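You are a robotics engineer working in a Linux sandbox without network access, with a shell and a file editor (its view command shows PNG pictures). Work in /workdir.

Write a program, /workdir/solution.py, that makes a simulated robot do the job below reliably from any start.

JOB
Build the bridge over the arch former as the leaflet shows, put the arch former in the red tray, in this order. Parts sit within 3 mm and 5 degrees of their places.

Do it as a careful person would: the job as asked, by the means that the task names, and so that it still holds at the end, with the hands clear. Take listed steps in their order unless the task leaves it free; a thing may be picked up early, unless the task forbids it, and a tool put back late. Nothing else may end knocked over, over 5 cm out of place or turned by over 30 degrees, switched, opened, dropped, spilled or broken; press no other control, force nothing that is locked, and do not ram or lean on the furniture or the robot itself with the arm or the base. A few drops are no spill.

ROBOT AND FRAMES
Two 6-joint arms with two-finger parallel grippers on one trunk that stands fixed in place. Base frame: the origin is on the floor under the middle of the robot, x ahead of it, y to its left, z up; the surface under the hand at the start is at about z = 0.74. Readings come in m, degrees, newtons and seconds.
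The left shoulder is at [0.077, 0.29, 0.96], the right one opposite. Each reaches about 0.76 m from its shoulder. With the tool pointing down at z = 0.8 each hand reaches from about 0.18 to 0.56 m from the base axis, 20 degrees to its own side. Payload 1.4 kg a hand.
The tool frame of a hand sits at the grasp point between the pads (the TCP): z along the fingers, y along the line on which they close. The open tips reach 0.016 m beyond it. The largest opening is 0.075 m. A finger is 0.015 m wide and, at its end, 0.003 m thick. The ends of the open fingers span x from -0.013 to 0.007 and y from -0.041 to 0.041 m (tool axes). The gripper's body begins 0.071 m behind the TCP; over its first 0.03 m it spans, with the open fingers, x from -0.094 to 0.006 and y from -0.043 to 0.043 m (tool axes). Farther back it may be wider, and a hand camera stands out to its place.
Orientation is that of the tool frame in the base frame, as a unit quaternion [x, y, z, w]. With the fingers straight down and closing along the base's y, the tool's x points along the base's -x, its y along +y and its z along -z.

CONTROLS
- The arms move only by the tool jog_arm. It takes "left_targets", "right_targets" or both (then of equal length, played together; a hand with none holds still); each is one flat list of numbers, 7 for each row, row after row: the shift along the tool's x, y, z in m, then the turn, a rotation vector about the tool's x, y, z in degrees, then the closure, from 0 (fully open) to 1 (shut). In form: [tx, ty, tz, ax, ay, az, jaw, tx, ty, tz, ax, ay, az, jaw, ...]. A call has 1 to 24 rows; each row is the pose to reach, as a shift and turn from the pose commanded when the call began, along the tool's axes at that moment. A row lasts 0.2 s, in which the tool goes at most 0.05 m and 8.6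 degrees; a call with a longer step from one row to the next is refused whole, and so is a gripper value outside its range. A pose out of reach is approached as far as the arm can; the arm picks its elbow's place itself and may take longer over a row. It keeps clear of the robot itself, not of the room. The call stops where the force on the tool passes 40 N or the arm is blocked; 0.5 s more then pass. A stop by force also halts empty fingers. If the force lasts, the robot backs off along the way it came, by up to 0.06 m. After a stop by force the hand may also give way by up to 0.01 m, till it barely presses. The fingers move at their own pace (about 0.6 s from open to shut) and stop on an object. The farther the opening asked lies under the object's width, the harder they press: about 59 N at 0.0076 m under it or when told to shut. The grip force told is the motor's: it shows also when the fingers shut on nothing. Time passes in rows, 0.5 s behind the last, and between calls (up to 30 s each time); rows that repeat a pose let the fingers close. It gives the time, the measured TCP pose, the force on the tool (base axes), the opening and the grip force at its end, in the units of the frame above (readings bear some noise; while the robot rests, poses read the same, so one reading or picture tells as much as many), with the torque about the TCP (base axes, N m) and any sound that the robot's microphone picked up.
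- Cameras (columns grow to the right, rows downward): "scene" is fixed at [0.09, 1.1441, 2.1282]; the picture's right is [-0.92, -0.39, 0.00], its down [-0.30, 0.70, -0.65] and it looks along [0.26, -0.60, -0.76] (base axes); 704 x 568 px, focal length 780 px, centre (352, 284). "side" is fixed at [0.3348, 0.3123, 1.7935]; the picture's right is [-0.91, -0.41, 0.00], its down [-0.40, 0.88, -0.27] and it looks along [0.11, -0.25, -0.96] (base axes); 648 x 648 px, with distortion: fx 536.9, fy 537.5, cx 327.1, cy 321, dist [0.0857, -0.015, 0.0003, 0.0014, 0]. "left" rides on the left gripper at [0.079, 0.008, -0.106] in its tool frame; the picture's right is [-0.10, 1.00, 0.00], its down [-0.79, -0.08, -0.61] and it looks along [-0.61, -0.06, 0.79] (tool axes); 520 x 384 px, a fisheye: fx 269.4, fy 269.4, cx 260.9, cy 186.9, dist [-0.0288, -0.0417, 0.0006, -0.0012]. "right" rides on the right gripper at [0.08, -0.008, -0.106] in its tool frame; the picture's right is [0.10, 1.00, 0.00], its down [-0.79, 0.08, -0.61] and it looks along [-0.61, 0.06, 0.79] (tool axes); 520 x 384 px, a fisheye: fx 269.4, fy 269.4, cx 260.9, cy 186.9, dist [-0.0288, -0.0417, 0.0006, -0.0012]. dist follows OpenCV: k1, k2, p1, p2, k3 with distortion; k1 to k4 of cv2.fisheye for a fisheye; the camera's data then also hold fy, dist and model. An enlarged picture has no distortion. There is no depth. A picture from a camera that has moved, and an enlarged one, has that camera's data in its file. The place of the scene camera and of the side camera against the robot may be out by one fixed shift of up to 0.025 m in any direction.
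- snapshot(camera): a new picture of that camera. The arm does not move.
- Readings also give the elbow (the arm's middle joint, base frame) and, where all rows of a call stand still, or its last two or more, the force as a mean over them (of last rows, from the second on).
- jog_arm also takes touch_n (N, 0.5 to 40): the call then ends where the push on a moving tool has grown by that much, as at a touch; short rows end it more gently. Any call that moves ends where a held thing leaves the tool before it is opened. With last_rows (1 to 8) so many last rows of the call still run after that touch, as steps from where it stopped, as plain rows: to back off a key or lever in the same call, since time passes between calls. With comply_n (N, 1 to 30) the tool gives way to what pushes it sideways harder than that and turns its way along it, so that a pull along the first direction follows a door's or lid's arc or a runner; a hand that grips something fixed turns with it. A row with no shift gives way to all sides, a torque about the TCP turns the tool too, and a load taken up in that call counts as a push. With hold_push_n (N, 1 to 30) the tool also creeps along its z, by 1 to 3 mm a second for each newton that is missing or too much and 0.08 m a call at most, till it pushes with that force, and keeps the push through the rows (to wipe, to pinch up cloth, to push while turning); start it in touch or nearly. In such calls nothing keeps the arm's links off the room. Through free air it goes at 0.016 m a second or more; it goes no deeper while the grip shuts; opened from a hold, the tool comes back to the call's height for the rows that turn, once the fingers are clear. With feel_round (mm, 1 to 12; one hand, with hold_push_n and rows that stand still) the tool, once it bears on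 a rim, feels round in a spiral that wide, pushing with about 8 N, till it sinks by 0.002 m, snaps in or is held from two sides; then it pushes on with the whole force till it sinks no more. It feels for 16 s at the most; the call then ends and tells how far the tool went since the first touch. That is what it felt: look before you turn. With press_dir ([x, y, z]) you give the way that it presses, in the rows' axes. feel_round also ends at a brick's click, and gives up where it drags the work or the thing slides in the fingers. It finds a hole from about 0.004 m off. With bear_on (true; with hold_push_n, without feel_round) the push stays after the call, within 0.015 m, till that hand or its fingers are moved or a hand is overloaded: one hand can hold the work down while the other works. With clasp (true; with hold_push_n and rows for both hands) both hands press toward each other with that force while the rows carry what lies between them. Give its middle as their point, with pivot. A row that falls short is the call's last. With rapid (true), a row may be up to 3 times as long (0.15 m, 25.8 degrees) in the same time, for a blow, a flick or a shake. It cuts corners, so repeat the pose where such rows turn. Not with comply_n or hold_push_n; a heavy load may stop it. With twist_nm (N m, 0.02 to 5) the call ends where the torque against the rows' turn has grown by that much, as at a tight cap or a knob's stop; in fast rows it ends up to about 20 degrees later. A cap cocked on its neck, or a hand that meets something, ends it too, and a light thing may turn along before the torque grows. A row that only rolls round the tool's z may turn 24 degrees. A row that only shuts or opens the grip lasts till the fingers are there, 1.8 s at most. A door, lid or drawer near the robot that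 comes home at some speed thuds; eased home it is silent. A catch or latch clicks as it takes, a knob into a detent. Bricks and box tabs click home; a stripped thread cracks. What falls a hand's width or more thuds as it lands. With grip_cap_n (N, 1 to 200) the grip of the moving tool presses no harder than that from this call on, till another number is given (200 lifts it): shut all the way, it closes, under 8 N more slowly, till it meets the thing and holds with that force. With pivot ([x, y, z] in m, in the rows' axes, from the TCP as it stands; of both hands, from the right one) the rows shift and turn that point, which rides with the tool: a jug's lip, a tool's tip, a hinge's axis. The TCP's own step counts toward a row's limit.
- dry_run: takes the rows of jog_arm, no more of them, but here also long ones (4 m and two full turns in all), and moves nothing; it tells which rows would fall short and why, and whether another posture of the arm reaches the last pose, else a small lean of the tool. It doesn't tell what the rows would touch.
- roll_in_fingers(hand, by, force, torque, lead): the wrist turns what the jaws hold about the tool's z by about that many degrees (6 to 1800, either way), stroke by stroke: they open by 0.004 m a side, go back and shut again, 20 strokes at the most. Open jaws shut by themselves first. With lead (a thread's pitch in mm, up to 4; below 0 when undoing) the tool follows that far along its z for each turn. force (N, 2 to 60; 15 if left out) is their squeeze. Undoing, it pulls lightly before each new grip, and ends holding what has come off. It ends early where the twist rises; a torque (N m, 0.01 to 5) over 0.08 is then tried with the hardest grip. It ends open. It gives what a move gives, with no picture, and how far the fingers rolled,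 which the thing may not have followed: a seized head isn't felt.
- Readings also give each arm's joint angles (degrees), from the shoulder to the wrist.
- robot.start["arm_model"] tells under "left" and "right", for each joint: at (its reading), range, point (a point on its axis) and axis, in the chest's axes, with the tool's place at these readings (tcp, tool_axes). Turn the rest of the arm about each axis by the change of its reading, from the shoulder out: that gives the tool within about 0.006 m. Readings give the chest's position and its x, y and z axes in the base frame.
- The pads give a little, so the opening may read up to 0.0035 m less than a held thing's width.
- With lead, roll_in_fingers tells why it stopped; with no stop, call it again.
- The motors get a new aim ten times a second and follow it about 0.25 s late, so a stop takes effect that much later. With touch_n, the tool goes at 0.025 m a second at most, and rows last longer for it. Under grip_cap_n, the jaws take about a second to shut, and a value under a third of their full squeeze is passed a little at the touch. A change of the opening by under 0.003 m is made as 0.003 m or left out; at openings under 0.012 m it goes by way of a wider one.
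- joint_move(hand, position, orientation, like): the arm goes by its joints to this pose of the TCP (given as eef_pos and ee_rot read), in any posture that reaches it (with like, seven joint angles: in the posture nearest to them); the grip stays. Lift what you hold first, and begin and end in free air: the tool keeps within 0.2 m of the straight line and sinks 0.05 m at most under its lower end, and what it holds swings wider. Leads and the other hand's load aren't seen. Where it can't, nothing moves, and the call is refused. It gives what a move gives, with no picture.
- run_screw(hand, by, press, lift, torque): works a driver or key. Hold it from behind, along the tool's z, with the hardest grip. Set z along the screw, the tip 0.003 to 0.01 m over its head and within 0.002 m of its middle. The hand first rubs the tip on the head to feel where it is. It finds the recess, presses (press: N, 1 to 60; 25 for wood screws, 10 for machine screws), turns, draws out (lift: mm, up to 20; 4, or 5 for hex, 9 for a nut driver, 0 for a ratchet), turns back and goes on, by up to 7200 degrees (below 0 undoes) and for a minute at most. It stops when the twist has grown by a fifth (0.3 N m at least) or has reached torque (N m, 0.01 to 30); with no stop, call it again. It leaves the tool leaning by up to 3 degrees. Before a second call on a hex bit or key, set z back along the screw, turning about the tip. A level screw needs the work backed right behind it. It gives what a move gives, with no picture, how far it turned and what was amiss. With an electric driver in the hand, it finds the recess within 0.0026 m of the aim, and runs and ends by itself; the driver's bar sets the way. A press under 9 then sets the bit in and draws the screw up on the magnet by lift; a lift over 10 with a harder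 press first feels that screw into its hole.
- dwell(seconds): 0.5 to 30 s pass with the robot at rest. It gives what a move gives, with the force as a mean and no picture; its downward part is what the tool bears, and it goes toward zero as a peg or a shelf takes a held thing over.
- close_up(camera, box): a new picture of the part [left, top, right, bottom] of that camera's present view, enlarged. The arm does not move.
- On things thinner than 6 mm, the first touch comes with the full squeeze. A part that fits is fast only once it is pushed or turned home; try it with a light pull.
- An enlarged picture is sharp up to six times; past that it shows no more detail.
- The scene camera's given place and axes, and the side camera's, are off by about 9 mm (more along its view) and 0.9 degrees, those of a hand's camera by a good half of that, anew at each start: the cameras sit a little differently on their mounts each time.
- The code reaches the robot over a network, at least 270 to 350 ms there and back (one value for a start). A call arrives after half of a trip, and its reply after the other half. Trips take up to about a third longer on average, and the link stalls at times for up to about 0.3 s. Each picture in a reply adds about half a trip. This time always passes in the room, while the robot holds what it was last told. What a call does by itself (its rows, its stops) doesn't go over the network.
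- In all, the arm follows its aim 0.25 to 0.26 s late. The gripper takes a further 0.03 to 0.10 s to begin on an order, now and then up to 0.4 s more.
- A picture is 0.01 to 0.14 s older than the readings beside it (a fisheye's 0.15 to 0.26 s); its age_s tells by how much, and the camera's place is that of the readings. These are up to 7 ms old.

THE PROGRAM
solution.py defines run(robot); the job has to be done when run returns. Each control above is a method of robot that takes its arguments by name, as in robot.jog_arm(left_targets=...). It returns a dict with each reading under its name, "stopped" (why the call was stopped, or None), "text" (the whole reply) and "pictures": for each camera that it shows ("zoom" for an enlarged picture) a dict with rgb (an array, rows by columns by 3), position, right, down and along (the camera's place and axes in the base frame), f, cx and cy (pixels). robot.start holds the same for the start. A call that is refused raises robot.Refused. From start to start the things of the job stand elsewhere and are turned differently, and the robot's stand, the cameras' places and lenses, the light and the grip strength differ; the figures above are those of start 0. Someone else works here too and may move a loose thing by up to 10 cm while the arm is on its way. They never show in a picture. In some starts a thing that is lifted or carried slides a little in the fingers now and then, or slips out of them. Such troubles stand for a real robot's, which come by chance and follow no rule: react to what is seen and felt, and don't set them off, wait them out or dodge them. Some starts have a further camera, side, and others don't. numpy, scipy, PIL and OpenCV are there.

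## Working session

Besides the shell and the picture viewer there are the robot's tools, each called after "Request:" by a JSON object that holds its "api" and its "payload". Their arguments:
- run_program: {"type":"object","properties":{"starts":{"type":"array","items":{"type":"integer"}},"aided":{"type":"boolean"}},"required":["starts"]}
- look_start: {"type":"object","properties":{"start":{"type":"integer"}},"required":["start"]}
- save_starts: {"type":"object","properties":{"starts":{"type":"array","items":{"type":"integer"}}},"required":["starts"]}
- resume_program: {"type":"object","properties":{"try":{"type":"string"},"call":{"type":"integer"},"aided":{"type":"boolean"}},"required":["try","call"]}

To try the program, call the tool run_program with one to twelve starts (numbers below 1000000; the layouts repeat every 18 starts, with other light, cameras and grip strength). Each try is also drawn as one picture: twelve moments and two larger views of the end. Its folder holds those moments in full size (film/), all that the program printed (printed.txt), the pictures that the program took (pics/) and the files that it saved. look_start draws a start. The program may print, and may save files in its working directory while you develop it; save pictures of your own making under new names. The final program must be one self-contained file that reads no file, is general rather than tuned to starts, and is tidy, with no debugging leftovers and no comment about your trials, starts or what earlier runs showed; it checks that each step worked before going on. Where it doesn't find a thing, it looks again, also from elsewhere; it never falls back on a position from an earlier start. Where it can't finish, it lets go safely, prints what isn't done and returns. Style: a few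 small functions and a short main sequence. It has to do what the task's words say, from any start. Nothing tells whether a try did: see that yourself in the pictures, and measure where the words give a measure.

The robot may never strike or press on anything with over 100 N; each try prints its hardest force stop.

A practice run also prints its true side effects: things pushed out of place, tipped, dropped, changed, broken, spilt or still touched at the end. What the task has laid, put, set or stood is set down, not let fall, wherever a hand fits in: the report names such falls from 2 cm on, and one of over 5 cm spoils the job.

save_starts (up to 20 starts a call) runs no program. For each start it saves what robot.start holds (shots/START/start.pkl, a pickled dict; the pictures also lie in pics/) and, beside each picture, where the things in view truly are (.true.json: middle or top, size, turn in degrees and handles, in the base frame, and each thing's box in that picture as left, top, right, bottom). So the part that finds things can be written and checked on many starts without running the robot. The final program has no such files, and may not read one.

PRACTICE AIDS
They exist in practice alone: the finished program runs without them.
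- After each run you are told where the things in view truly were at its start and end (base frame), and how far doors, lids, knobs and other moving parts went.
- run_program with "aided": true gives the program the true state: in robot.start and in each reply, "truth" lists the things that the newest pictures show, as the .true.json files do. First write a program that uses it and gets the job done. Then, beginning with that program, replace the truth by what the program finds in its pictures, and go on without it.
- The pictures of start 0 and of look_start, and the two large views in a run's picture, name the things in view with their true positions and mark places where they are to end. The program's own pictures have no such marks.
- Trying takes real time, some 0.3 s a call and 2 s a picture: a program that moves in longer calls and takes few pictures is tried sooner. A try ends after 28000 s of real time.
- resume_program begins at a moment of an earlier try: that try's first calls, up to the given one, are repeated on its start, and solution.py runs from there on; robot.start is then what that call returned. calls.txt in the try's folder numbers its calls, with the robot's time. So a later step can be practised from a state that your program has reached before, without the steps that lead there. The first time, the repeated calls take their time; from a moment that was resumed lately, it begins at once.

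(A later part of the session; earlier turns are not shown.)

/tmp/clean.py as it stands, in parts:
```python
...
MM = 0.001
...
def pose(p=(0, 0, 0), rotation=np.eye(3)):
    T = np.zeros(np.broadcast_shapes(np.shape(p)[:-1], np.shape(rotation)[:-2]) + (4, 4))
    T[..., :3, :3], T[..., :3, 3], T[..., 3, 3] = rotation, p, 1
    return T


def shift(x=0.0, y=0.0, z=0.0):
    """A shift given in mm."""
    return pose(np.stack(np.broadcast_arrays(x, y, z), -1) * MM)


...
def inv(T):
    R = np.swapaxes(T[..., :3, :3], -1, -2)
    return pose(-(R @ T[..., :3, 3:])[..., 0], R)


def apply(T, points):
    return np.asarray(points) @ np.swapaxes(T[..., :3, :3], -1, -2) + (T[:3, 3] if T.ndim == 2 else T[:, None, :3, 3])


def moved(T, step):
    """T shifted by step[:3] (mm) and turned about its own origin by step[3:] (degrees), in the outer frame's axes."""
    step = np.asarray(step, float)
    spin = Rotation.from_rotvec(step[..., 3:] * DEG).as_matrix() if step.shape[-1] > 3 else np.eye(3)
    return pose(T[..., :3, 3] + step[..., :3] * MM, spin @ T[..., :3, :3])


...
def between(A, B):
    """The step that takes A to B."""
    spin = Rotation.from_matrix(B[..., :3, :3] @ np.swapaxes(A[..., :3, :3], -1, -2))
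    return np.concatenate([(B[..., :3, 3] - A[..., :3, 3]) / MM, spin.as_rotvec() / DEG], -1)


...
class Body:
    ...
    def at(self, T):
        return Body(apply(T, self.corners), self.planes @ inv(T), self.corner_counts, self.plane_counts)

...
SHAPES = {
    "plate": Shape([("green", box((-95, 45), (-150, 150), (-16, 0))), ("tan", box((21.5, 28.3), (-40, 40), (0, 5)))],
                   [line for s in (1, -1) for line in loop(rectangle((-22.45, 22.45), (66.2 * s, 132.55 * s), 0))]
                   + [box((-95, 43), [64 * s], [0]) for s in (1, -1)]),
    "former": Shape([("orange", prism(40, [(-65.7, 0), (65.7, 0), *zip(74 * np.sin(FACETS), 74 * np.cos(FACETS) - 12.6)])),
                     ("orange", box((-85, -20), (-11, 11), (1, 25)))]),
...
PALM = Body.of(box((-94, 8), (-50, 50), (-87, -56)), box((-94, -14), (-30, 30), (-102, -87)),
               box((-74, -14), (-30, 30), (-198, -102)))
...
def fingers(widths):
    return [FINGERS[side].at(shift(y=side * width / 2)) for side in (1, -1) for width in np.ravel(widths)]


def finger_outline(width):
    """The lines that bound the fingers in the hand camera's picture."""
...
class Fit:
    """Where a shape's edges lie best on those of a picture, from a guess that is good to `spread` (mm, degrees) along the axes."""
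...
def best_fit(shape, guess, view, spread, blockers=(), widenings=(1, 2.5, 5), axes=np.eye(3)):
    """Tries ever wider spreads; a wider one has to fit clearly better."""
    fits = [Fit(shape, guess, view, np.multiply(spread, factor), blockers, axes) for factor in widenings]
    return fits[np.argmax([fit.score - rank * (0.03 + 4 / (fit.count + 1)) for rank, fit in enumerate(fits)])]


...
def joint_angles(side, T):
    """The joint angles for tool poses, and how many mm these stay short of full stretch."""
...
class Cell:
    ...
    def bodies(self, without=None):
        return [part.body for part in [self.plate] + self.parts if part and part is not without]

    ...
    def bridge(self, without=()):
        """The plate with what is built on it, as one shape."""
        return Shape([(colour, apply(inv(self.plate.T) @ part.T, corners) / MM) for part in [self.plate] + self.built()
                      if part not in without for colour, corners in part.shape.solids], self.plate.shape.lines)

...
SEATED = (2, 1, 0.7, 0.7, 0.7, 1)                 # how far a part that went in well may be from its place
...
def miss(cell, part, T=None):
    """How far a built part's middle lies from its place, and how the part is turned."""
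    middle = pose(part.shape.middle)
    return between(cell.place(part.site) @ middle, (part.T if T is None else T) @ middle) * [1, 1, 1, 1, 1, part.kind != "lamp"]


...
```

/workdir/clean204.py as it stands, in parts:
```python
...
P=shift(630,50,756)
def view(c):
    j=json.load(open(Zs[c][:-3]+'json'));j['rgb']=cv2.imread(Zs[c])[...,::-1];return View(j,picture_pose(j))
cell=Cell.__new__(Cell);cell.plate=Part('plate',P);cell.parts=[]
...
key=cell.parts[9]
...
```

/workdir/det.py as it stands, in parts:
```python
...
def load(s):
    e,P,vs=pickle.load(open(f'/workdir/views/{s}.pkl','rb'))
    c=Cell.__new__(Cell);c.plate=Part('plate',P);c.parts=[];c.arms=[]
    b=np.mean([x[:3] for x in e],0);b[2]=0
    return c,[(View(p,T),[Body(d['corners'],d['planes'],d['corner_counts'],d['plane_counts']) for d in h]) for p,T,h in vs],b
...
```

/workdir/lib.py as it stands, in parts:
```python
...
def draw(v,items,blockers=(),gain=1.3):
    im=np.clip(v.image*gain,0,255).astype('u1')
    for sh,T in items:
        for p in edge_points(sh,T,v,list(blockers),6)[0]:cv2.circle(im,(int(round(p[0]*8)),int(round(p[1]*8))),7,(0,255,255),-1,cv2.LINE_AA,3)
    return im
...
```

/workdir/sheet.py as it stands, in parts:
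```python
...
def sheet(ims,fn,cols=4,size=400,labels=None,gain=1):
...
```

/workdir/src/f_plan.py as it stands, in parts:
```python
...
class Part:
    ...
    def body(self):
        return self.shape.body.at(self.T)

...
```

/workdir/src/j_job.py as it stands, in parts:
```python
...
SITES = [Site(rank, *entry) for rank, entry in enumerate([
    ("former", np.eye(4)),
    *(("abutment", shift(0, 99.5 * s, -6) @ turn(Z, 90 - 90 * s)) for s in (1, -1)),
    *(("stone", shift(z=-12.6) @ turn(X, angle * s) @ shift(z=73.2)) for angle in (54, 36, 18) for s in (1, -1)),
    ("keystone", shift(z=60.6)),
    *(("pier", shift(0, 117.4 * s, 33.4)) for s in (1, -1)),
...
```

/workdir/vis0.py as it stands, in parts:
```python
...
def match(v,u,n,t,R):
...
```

View /tmp/s1.png

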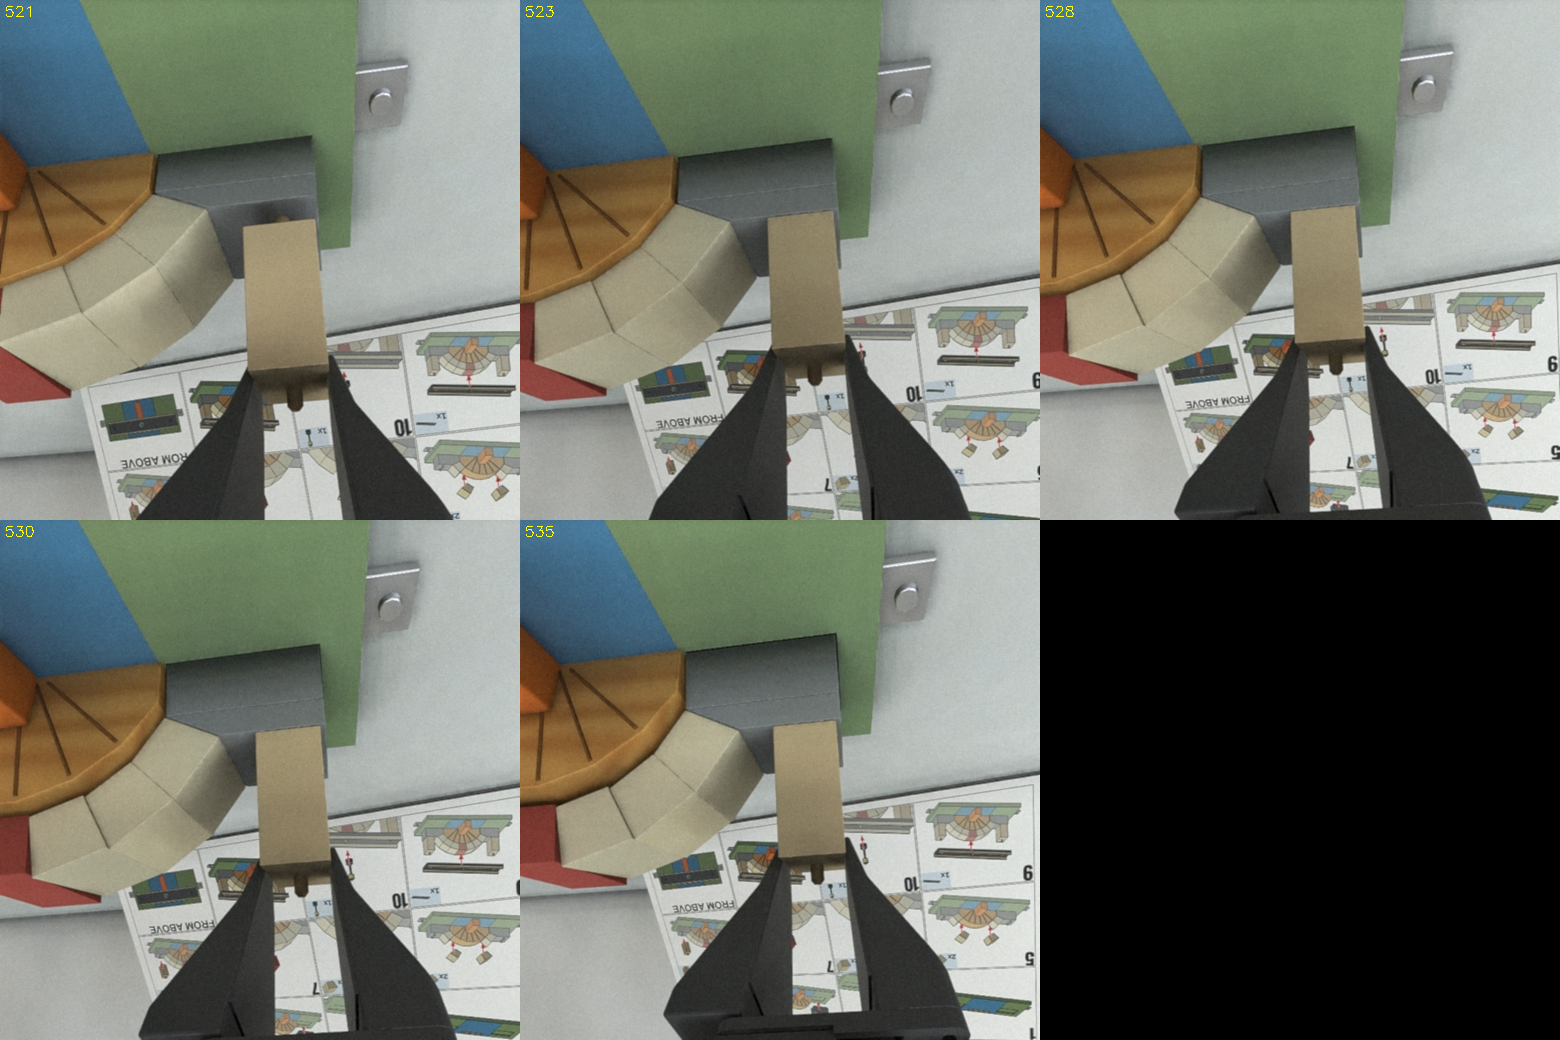

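View /tmp/s.png

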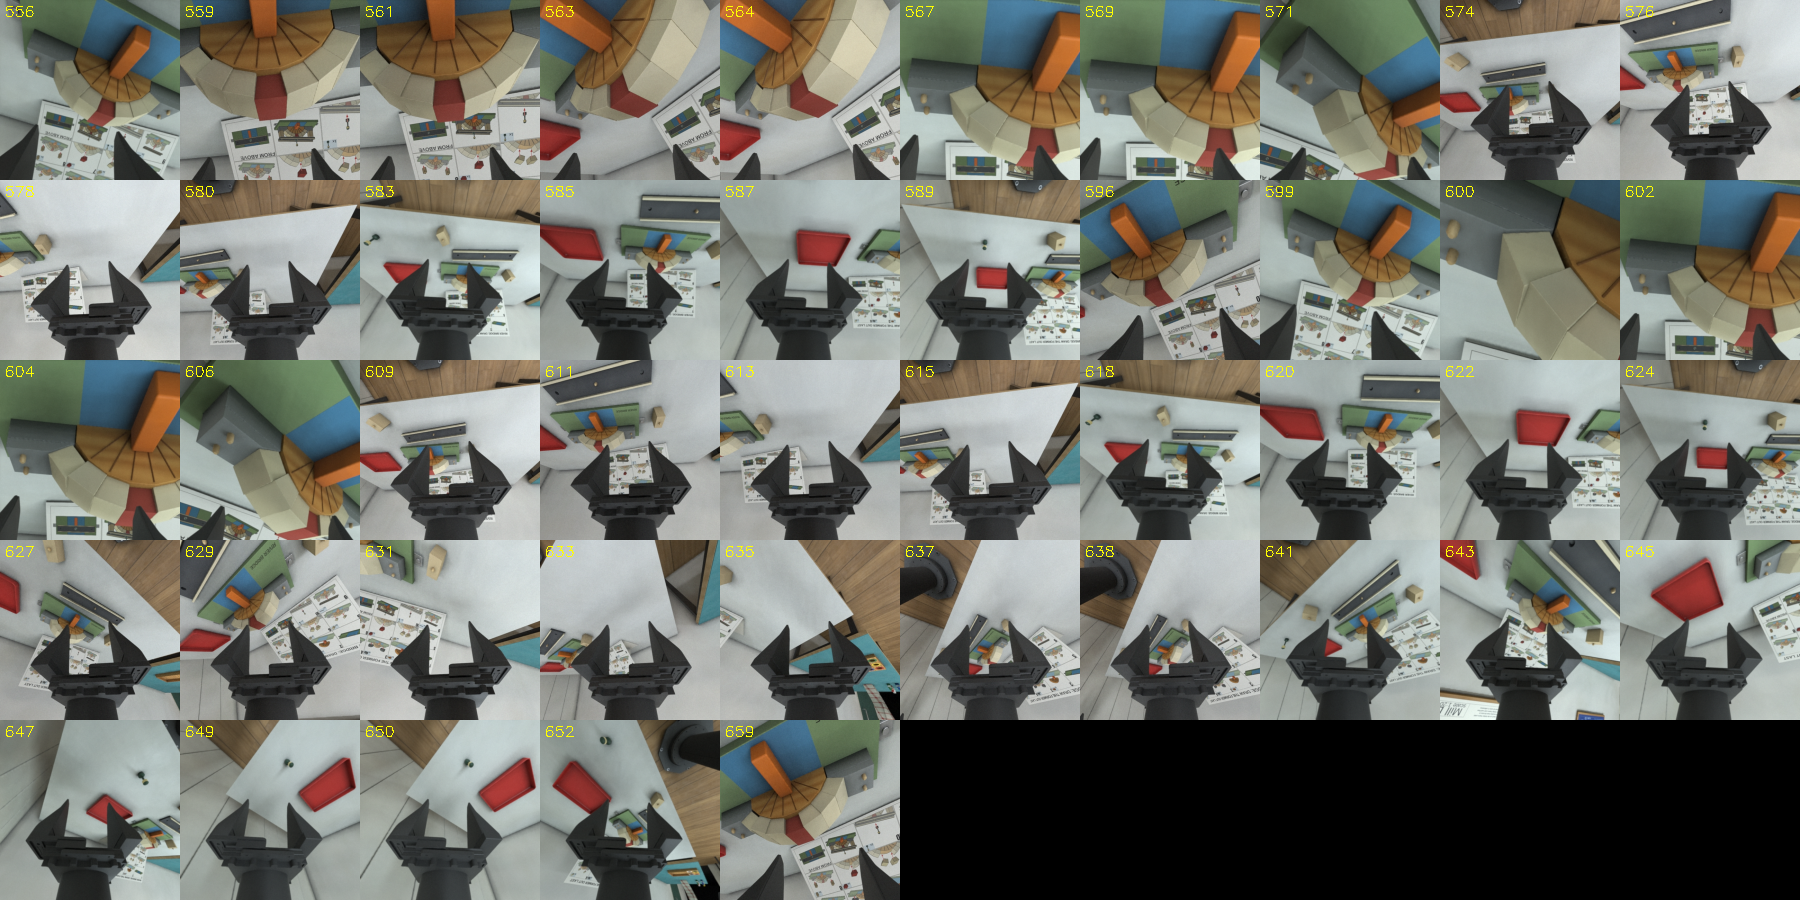

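```bash
cd /workdir && cat > clean204b.py <<'EOF'
from clean204 import *
import clean204
ims=[];L=[]
key.T=shift(3)@key.T
pier=Part('pier',P@SITES[10].T);pier.site=SITES[10]
for c,z in((521,35),(523,12),(528,4),(530,12),(535,4)):
    v=view(c);sh=cell.bridge([]);best=None;rng=np.random.default_rng(0);T0=v.T;pb=pier.shape.body.at(shift(z=z)@pier.T)
    for k in range(20):
        v.T=moved(T0,rng.normal(size=6)*[8,8,8,2.5,2.5,2.5]*(k>0))
        f=Fit(sh,P,v,(8,2),[pb]);f=Fit(sh,f.T,v,(3,1),[pb])
        if best is None or f.score*f.count**.3>best[0]:best=(f.score*f.count**.3,P@inv(f.T)@v.T,f.score,f.count)
    v.T=best[1]
    f=best_fit(pier.shape,shift(z=z)@pier.T,v,(2,1.5),cell.bodies())
    print(c,'bridge',round(best[2],2),best[3],'cam',between(T0,v.T),'\n   pier',round(f.score,2),f.count,between(pier.T,f.T))
    for r in(1,4,6,8):
        p=cell.parts[r];g=best_fit(p.shape,p.T,v,SEATED,cell.bodies(without=p)+[pb],(1,3));print('      ',r,round(g.score,2),g.count,miss(cell,p,g.T))
    ims.append(draw(v,[(sh,P),(pier.shape,f.T)],[pier.shape.body.at(shift(0,0,0)@f.T)],1.1));L.append(c)
sheet(ims[1:],'/tmp/s.png',cols=2,size=800,labels=L[1:])
EOF
export OMP_NUM_THREADS=1 OPENBLAS_NUM_THREADS=1; python3 clean204b.py
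```

```text
521 bridge 0.52 614 cam [-4.34 11.64 -5.73  0.32  0.   -1.87] 
   pier 0.51 239 [-2.41  2.2  34.35 -0.34  3.52  0.39]
       1 0.35 192 [-0.29 -0.39  0.13  0.13  0.04 -0.08]
       4 0.75 96 [ 0.86  0.15  0.1   0.03 -0.06  0.34]
       6 0.69 96 [ 1.14  0.09  0.17 -0.07 -0.12  0.21]
       8 0.83 80 [ 2.29 -0.57 -0.41 -0.11 -1.21  0.42]
523 bridge 0.52 555 cam [-6.4   8.2  -7.78  0.58 -1.09 -0.83] 
   pier 0.73 157 [ 0.49  0.15 -1.59 -1.32 -0.34  0.23]
       1 0.63 116 [-2.73  0.04  2.27 -0.98  0.74  0.44]
       4 0.71 96 [ 1.13 -0.04  0.07 -0.1  -0.04  0.55]
       6 0.68 92 [ 1.36  0.15  0.15 -0.07 -0.04  0.21]
       8 0.81 75 [ 2.73 -0.21 -0.16  0.01 -1.    0.7 ]
528 bridge 0.49 553 cam [-10.64   6.83 -10.82   0.67  -4.12  -0.66] 
   pier 0.76 152 [ 0.77  0.04 -1.71 -0.94 -0.43  0.34]
       1 0.7 94 [-1.75 -0.07  1.4  -0.75  0.84  0.8 ]
       4 0.79 107 [ 1.08  0.06  0.35 -0.65 -0.13  0.87]
       6 0.63 91 [ 1.19  0.17  0.06 -0.08 -0.02  0.08]
       8 0.78 58 [ 2.34  0.1  -0.23 -0.54 -1.07  0.65]
530 bridge 0.45 558 cam [-5.78  6.74 -3.16  1.65  0.41 -1.73] 
   pier 0.71 165 [ 1.71 -0.49 -1.82 -0.    4.3  -0.79]
       1 0.63 101 [ 0.3  -0.08  1.25 -0.36  0.47 -0.51]
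       4 0.51 95 [1.71 0.   0.06 0.03 0.04 0.01]
       6 0.52 89 [ 2.17  0.17  0.87 -0.48  0.86  0.33]
       8 0.47 77 [ 2.65 -0.04  0.02 -0.03  0.08 -0.04]
535 bridge 0.46 556 cam [-9.64  7.71 -4.82  1.64 -2.91 -1.9 ] 
   pier 0.75 160 [ 1.83 -0.41 -1.48 -0.15  4.25 -0.76]
       1 0.76 88 [ 0.78 -0.17  1.52 -0.04  0.55 -0.45]
       4 0.6 99 [ 2.94  0.12  0.03  0.21  1.15 -0.48]
       6 0.47 86 [ 3.04  0.5   0.19 -0.02  0.19 -0.14]
       8 0.46 70 [ 2.83  0.01  0.05  0.01  0.07 -0.11]
```

View /tmp/s.png

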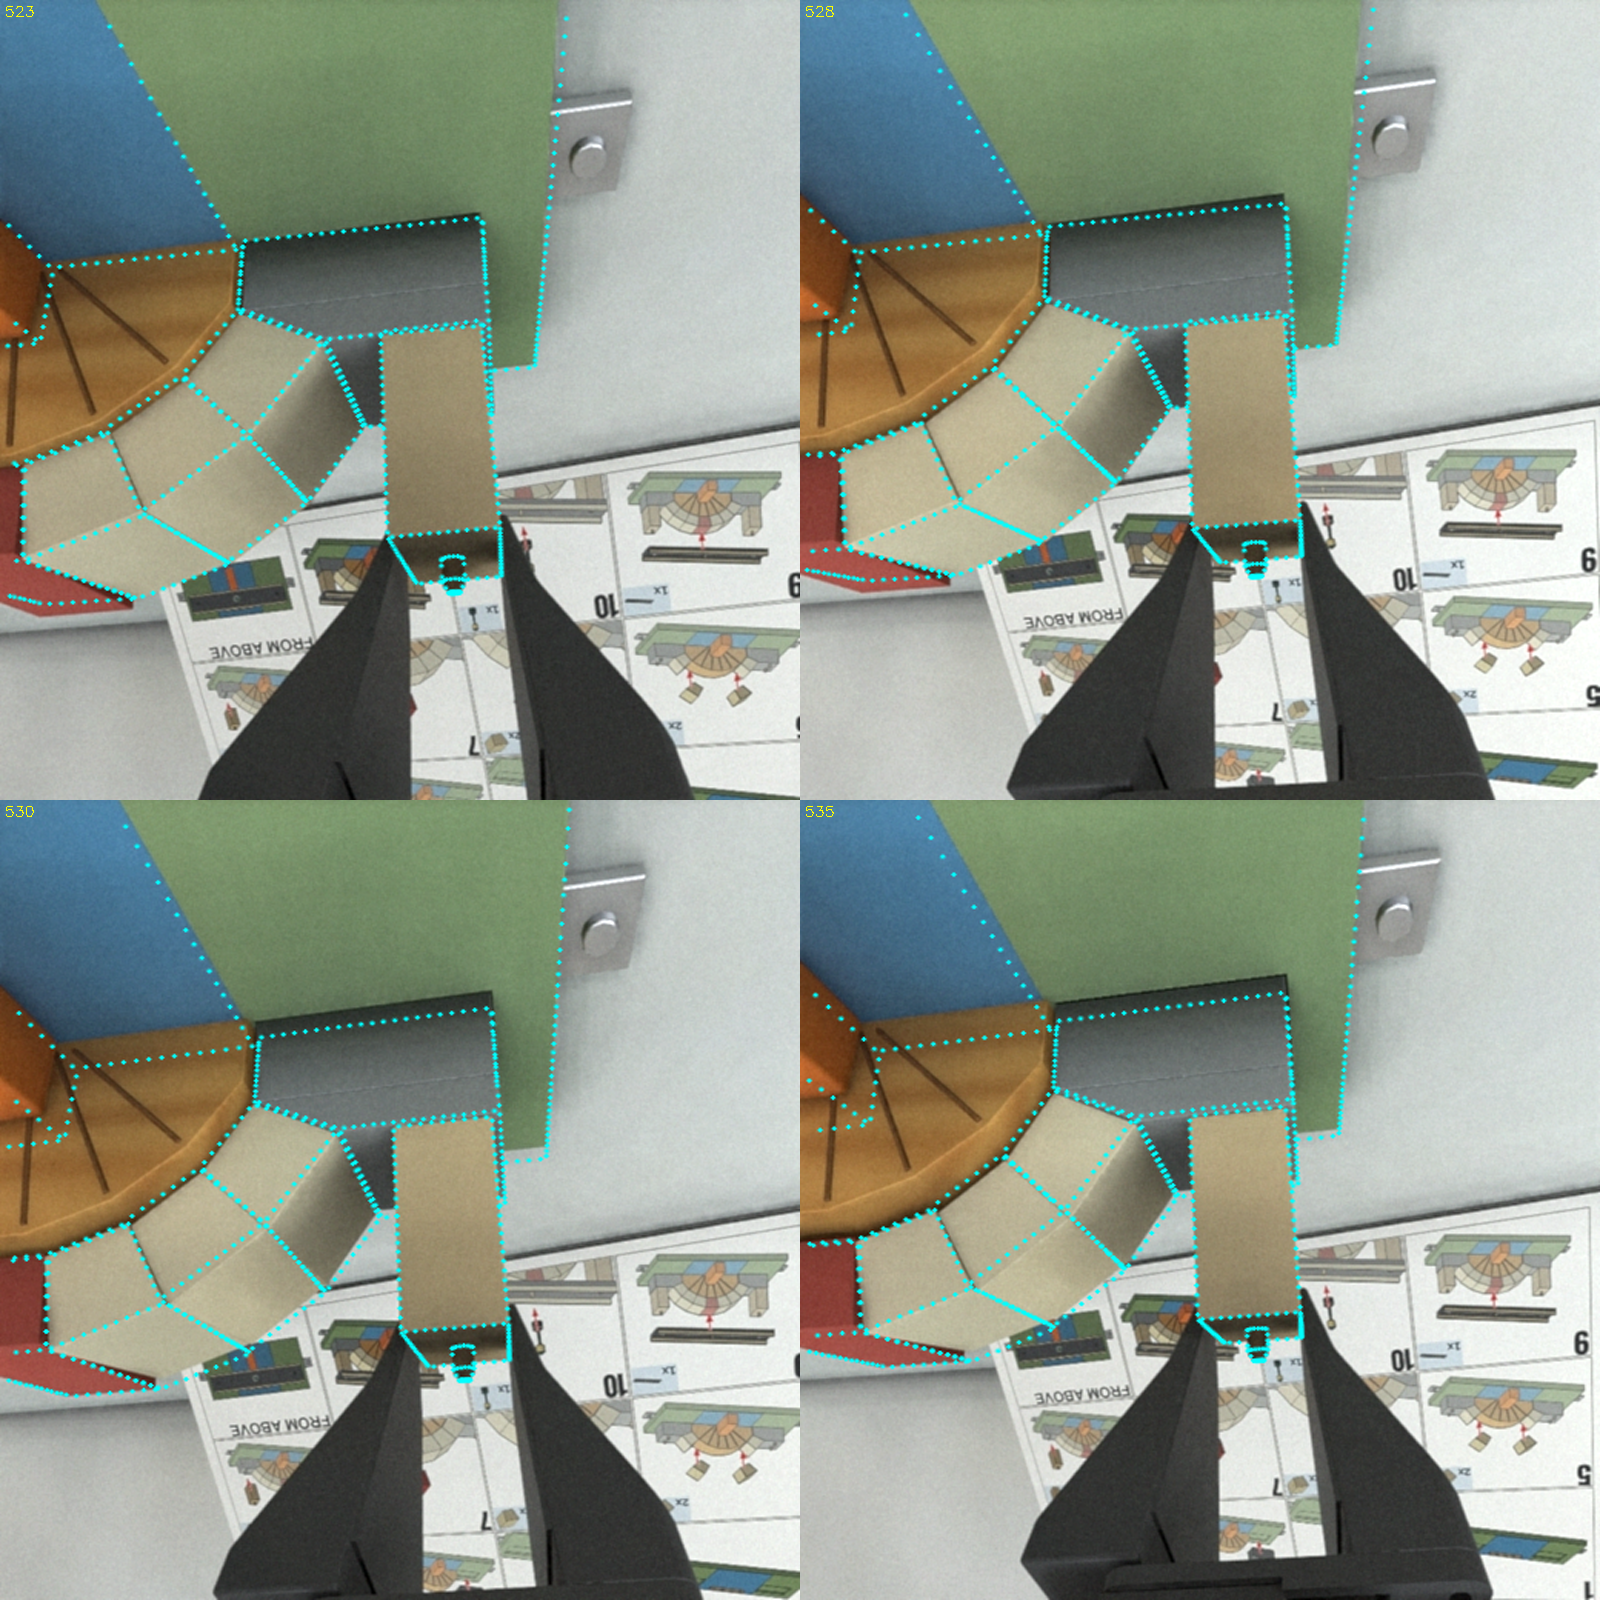

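```bash
cd /workdir && cat > clean204c.py <<'EOF'
from clean204 import *
S=json.load(open(d+'/pics/000_left.json'));print({k:S[k] for k in('position','right','down','along')})
Ts={c:view(c).T for c in(521,523,528,530,535)}
mount=np.array([79,8,-106])*MM
R=np.array([[-0.10,1,0],[-.79,-.08,-.61],[-.61,-.06,.79]]).T;u,_,vv=np.linalg.svd(R);M=pose(mount,u@vv)
for c,T in Ts.items():
    t=T@inv(M);print(c,T[:3,3]*1000,t[:3,3]*1000,t[:3,2],between(Ts[523]@inv(M),t),joint_angles(1,t))
EOF
python3 clean204c.py; awk '$1>=517 && $1<546' runs/034_start204/calls.txt | tr '\n' ';'
```

```text
{'position': [0.2711, 0.1903, 1.0679], 'right': [0.1005, 0.9949, -0.0038], 'down': [0.7863, -0.0771, 0.613], 'along': [0.6096, -0.0645, -0.79]}
521 [498.9 171.1 921.1] [621.14 165.39 870.45] [ 0.51 -0.   -0.86] [-0.73  0.13 16.62  0.1   5.42  0.11] (array([14.44, 57.08, 47.47, 45.49, 97.08, 14.47]), np.float64(22.162427205188806))
523 [495.4 171.3 892.7] [621.87 165.26 853.83] [ 0.59 -0.01 -0.81] [0. 0. 0. 0. 0. 0.] (array([14.82, 51.47, 63.72, 29.51, 98.29, 14.  ]), np.float64(48.26807324099781))
528 [497.8 172.7 885.8] [624.76 165.78 848.74] [ 0.6  -0.01 -0.8 ] [ 2.9   0.52 -5.09 -0.34 -0.8  -0.3 ] (array([14.61, 51.66, 64.93, 27.21, 97.89, 13.66]), np.float64(50.59059080162706))
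530 [500.6 173.1 890.7] [627.25 166.33 852.54] [ 0.59 -0.01 -0.8 ] [ 5.38  1.07 -1.29 -0.3  -0.31 -0.24] (array([14.46, 52.53, 62.22, 29.53, 97.77, 13.63]), np.float64(45.44503656968021))
535 [502.7 173.5 883.5] [629.53 166.15 846.07] [ 0.6  -0.02 -0.8 ] [ 7.66  0.89 -7.77 -0.9  -0.6  -0.32] (array([14.25, 53.12, 62.8 , 27.94, 97.18, 13.69]), np.float64(46.536464113153556))
517 1205.0 s jog_arm;518 1206.3 s jog_arm;519 1209.4 s jog_arm;520 1214.3 s jog_arm;521 1214.7 s close_up;522 1218.3 s jog_arm;523 1218.6 s close_up;524 1221.7 s jog_arm;525 1224.0 s jog_arm;526 1226.3 s jog_arm;527 1229.6 s jog_arm;528 1230.0 s close_up;529 1233.1 s jog_arm;530 1233.5 s close_up;531 1236.3 s jog_arm;532 1238.7 s jog_arm;533 1241.1 s jog_arm;534 1244.4 s jog_arm;535 1244.7 s close_up;536 1248.8 s jog_arm;537 1252.4 s jog_arm;538 1255.8 s jog_arm;539 1257.9 s jog_arm;540 1261.4 s jog_arm;541 1262.7 s jog_arm;542 1265.8 s jog_arm;543 1266.9 s jog_arm;544 1270.3 s jog_arm;545 1270.7 s close_up;
```

```bash
cd /workdir && cat > clean204d.py <<'EOF'
from clean204 import *
mount=np.array([79,8,-106])*MM
R=np.array([[-0.10,1,0],[-.79,-.08,-.61],[-.61,-.06,.79]]).T;u,_,vv=np.linalg.svd(R);M=pose(mount,u@vv)
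ims=[];L=[];sh=SHAPES['pier'];held=None
for c in(521,523,528,530,535):
    v=view(c);t=v.T@inv(M)
    f=best_fit(finger_outline(24.5),t,v,(3,.5),[],(1,2));t=f.T;print(c,'fingers',round(f.score,2),between(f.guess,f.T))
    bl=[b.at(t) for b in fingers(24.5)+[PALM]]
    if held is None:
        tip=apply(t,np.array([-2,0,16])*MM);g=pose(tip)@shift(z=-30);held=inv(t)@g;H0=held
    g=t@held;spread=np.array((1.5,)*6)
    for w in(1,2.5,5,8):
        f=Fit(sh,g,v,spread*w,bl,g[:3,:3]);print('    w',w,round(f.score,2),f.count,between(t@H0,f.T))
    for dz in(-12,):
        f=best_fit(sh,shift(z=dz)@t@H0,v,spread,bl,axes=g[:3,:3]);print('    dz',dz,round(f.score,2),f.count,between(t@H0,f.T))
    f=best_fit(sh,g,v,spread,bl,axes=g[:3,:3]);held=inv(t)@f.T;print('  best',round(f.score,2),between(t@H0,f.T))
    ims.append(draw(v,[(sh,f.T)],bl,1.1));L.append(c)
sheet(ims,'/tmp/s.png',cols=3,size=600,labels=L)
EOF
export OMP_NUM_THREADS=1 OPENBLAS_NUM_THREADS=1; python3 clean204d.py
```

```text
521 fingers 0.68 [ 0.84 -3.    3.44 -0.04  0.1   0.03]
    w 1 0.42 176 [ 0.21 -0.76  0.71 -0.71  0.38  1.23]
    w 2.5 0.56 208 [-0.07 -0.57 -1.46 -0.71  3.64  2.24]
    w 5 0.58 207 [-0.77 -0.62 -1.83 -0.74  4.87  2.24]
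    w 8 0.58 206 [-0.89 -0.62 -1.85 -0.74  4.99  2.24]
    dz -12 0.7 157 [ -2.02  -1.92 -22.37  -1.93   5.26   1.19]
  best 0.56 [-0.07 -0.57 -1.46 -0.71  3.64  2.24]
523 fingers 0.68 [ 0.15 -2.97  3.68 -0.03  0.07  0.02]
    w 1 0.59 193 [ 0.25 -0.65 -1.87 -0.99  3.52  2.13]
    w 2.5 0.61 193 [ 0.08 -0.75 -5.09 -0.95  5.46  2.03]
    w 5 0.64 192 [-0.27 -0.78 -5.46 -0.97  6.46  2.01]
    w 8 0.64 192 [-0.32 -0.78 -5.5  -0.97  6.58  2.  ]
    dz -12 0.71 144 [  0.52  -1.64 -22.04  -1.89   4.45   1.59]
  best 0.59 [ 0.25 -0.65 -1.87 -0.99  3.52  2.13]
528 fingers 0.67 [-0.08 -2.95  3.8  -0.02  0.06  0.  ]
    w 1 0.54 184 [ 0.   -0.58 -3.61 -0.78  3.08  1.97]
    w 2.5 0.55 153 [-0.3  -0.81 -7.46 -0.83  5.47  1.6 ]
    w 5 0.6 153 [-1.52 -0.86 -7.92 -0.85  7.47  1.49]
    w 8 0.6 153 [-1.71 -0.84 -7.96 -0.83  7.71  1.52]
    dz -12 0.74 169 [ -2.16  -1.06 -22.71  -0.99   9.09   2.05]
  best 0.54 [ 0.   -0.58 -3.61 -0.78  3.08  1.97]
530 fingers 0.67 [ 0.1  -2.97  3.69 -0.03  0.08 -0.  ]
    w 1 0.54 185 [-0.1  -0.49 -3.01 -0.68  3.19  2.01]
    w 2.5 0.57 194 [-1.43 -0.62 -8.17 -0.53  0.62  1.87]
    w 5 0.63 186 [-1.99 -0.62 -6.69 -0.61  6.81  1.8 ]
    w 8 0.73 137 [ -2.84  -1.42 -22.57  -1.25   9.54   1.41]
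    dz -12 0.74 172 [ -2.84  -1.03 -22.34  -1.01   9.1    2.01]
  best 0.54 [-0.1  -0.49 -3.01 -0.68  3.19  2.01]
535 fingers 0.69 [ 0.03 -2.88  3.75 -0.02  0.06 -0.01]
    w 1 0.54 178 [-0.27 -0.49 -4.33 -0.55  2.89  1.87]
    w 2.5 0.54 149 [-0.81 -0.73 -8.2  -0.57  5.49  1.53]
    w 5 0.59 150 [-3.4  -0.83 -8.34 -0.57  7.24  1.3 ]
    w 8 0.75 136 [ -5.63  -1.4  -22.45  -0.92  13.21   1.43]
    dz -12 0.5 154 [ -0.62  -1.01 -13.41  -0.5   -1.54   0.91]
  best 0.54 [-0.27 -0.49 -4.33 -0.55  2.89  1.87]
```

View /tmp/s.png

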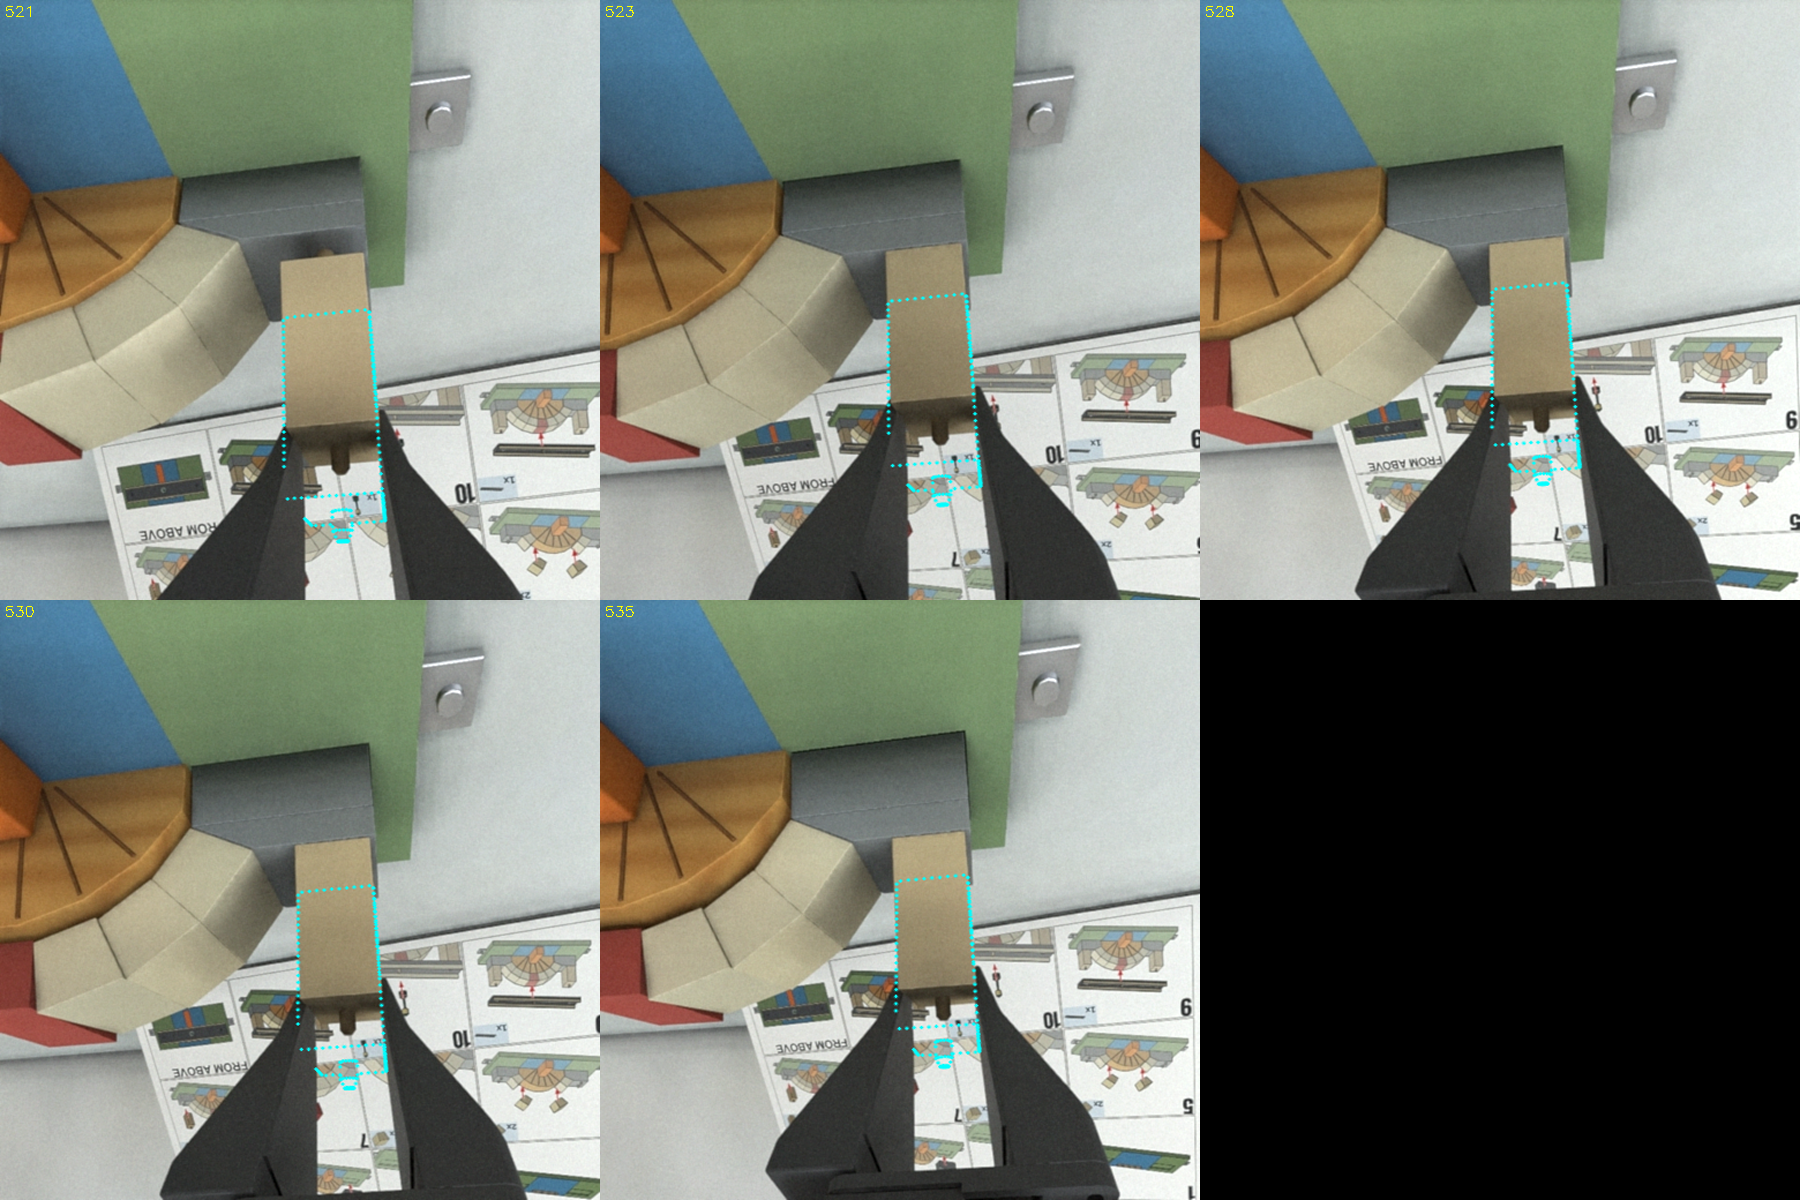

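```bash
cd /workdir && cat slips.py; ls runs | cut -d_ -f1 | uniq | tail -12 | tr '\n' ' '; python3 - <<'EOF'
import glob,re,numpy as np
sc={}
for f in sorted(glob.glob('/workdir/runs/03[0-3]*/log.txt')+glob.glob('/workdir/runs/02[5-9]*/log.txt')):
    for l in open(f):
        m=re.match(r'\[(\d+)\]\s+#(\d+) held (\w+) ([\d.]+) (\d+) \[(.*)\]',l)
        if m:
            v=np.array(m[6].split(),float);sc.setdefault(m[3],[]).append(float(m[4]))
            if np.linalg.norm(v[:3])>5 or np.linalg.norm(v[3:])>7 or float(m[4])<.55:print(f.split('/')[-2],m[1],'#'+m[2],m[3],m[4],m[5],v.round(1))
for k,v in sc.items():print(k,len(v),np.percentile(v,[0,2,10,50,90]).round(2))
EOF
```

```text
import sys;sys.path.insert(0,'/workdir')
from exp import *
import glob
for d in sorted(sum((glob.glob(f'/workdir/runs/{r}*') for r in sys.argv[1:]),[])):
    R=list(records(d));shut=None
    for i,(n,k,r) in enumerate(R):
        if n=='jog_arm':
            h='left' if 'left_targets' in k else 'right';rows=np.reshape(k[h+'_targets'],(-1,7))
            if len(rows)==1 and rows[0,6]==1:shut=(i,r['time_s'],np.array(r[h+'_eef_pos'])*1000,r[h+'_grip_width']*1000)
            if r['stopped'] and 'left the tool' in r['stopped']:
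                p=np.array(r[h+'_eef_pos'])*1000
                st=np.linalg.norm(np.diff(np.vstack([[0,0,0],rows[:,:3]]),axis=0),axis=1)*1000
                print(d[-3:],i,h,'shut at',shut[0],shut[2].round(),f'w{shut[3]:.0f} dt {r["time_s"]-shut[1]:.1f}','now',p.round(),r['stopped'][11:17],'steps',st.round().astype(int)[:12])
                L=r.get('truth');
024 025 026 027 028 029 030 031 032 033 034 replay 025_start108 466 #215 stone 0.47 113 [ 0.2 -1.5  0.1  0.5  0.1 -0. ]
025_start108 469 #217 stone 0.74 104 [-0.4 -5.7  1.7  0.   1.3  0.3]
025_start108 472 #219 stone 0.52 97 [-0.2  1.8 -4.9  1.5  0.6  0.3]
025_start109 441 #214 lamp 0.54 90 [-0.  -0.   0.  -0.2  0.  -0. ]
025_start109 445 #216 lamp 0.51 71 [ 0.  0. -0.  0.  0. -0.]
025_start113 155 #61 abutment 0.53 465 [-0.6  0.7 -0.  -0.2  0.2  0.3]
025_start113 241 #99 stone 0.75 101 [ 2.8 -8.9 -2.6  0.4  5.6 -5.5]
025_start115 106 #48 former 0.81 322 [ 2.1  5.2  1.2  2.9 -0.3 -0.1]
025_start115 302 #149 abutment 0.69 388 [ 6.4  3.6  0.6  0.8 -3.1 -0. ]
025_start117 133 #58 abutment 0.54 376 [-0.2  0.8  0.8  0.   0.  -0. ]
025_start119 333 #149 stone 0.54 68 [ 0.4 -0.1  0.  -0.   0.1  0.1]
025_start119 556 #262 lamp 0.49 95 [-0.1 -0.1 -0.1 -0.2  0.   0. ]
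032_start121 448 #227 deck 0.73 338 [  3.2  -0.7   1.9   0.3 -11.9  -0.2]
032_start122 555 #270 deck 0.72 329 [  2.5  -0.9   1.5   0.7 -11.4   0.1]
032_start123 504 #252 lamp 0.53 110 [ 0.2  0.  -0.2 -0.3 -0.1 -0. ]
032_start126 452 #210 deck 0.66 520 [ 2.8 -0.7  2.6  0.8 -8.6  0.6]
032_start126 489 #225 lamp 0.54 144 [-1.2 -0.2 -0.1  0.   0.1  0. ]
032_start131 160 #61 abutment 0.53 467 [-0.2 -0.3 -0.   0.   0.1 -0. ]
032_start131 292 #124 stone 0.82 90 [ 2.8 -4.1 -5.   0.5  3.8 -0.2]
032_start132 607 #306 lamp 0.54 100 [-0.   0.1  0.  -0.2 -0.1  0. ]
032_start133 445 #213 deck 0.76 398 [  1.9  -0.1   2.3  -0.3 -10.6  -0.2]
032_start133 520 #262 deck 0.74 397 [ 1.7  0.2  1.  -0.3 -9.7 -0.2]
032_start133 594 #305 deck 0.76 410 [  2.3   2.2  -0.6   3.2 -10.2   0.3]
032_start133 669 #354 deck 0.72 448 [ 1.6 -0.5  2.1  0.1 -8.4 -0.1]
032_start133 691 #367 lamp 0.52 115 [ 0.2  0.1 -0.2  0.3 -0.1  0. ]
032_start135 132 #58 abutment 0.60 362 [ 1.3  1.  -6.2  1.4 -0.1  0.2]
033_start137 426 #219 lamp 0.46 82 [ 0.1 -0.2 -0.1 -0.2 -0.   0. ]
033_start137 475 #258 former 0.52 313 [-0.1  0.1 -0.2  0.4  0.2 -0.1]
033_start137 481 #264 former 0.54 383 [ 0.2  0.4 -0.7 -0.1  0.9  0.3]
033_start137 485 #268 former 0.53 335 [ 0.2 -0.   0.6 -0.  -0.5 -0. ]
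033_start137 487 #270 former 0.54 338 [ 0.6 -0.2  0.1  0.2  0.1 -0.2]
033_start137 489 #272 former 0.52 371 [-0.2  0.1  0.2 -0.1 -0.5  0.1]
033_start137 495 #278 former 0.54 428 [ 0.3 -0.2 -0.4 -0.2  0.2 -0.1]
033_start148 455 #215 pier 0.75 206 [-0.5 -3.1 -6.1 -1.8  0.2  1.1]
033_start149 110 #45 abutment 0.50 466 [ 0.1  1.8 -0.2 -0.2  0.2  0.3]
033_start152 212 #98 abutment 0.72 321 [ 0.9 -1.5 -5.6 -3.6 -0.2 -0.1]
033_start152 470 #232 pier 0.63 203 [-0.6  0.1 -8.9 -0.4 -0.   0.4]
former 424 [0.52 0.56 0.6  0.66 0.77]
abutment 210 [0.5  0.55 0.58 0.65 0.7 ]
stone 584 [0.47 0.65 0.73 0.84 0.92]
keystone 86 [0.63 0.63 0.66 0.79 0.88]
pier 183 [0.57 0.6  0.63 0.71 0.77]
deck 128 [0.55 0.6  0.63 0.71 0.77]
lamp 79 [0.46 0.5  0.55 0.62 0.76]
```

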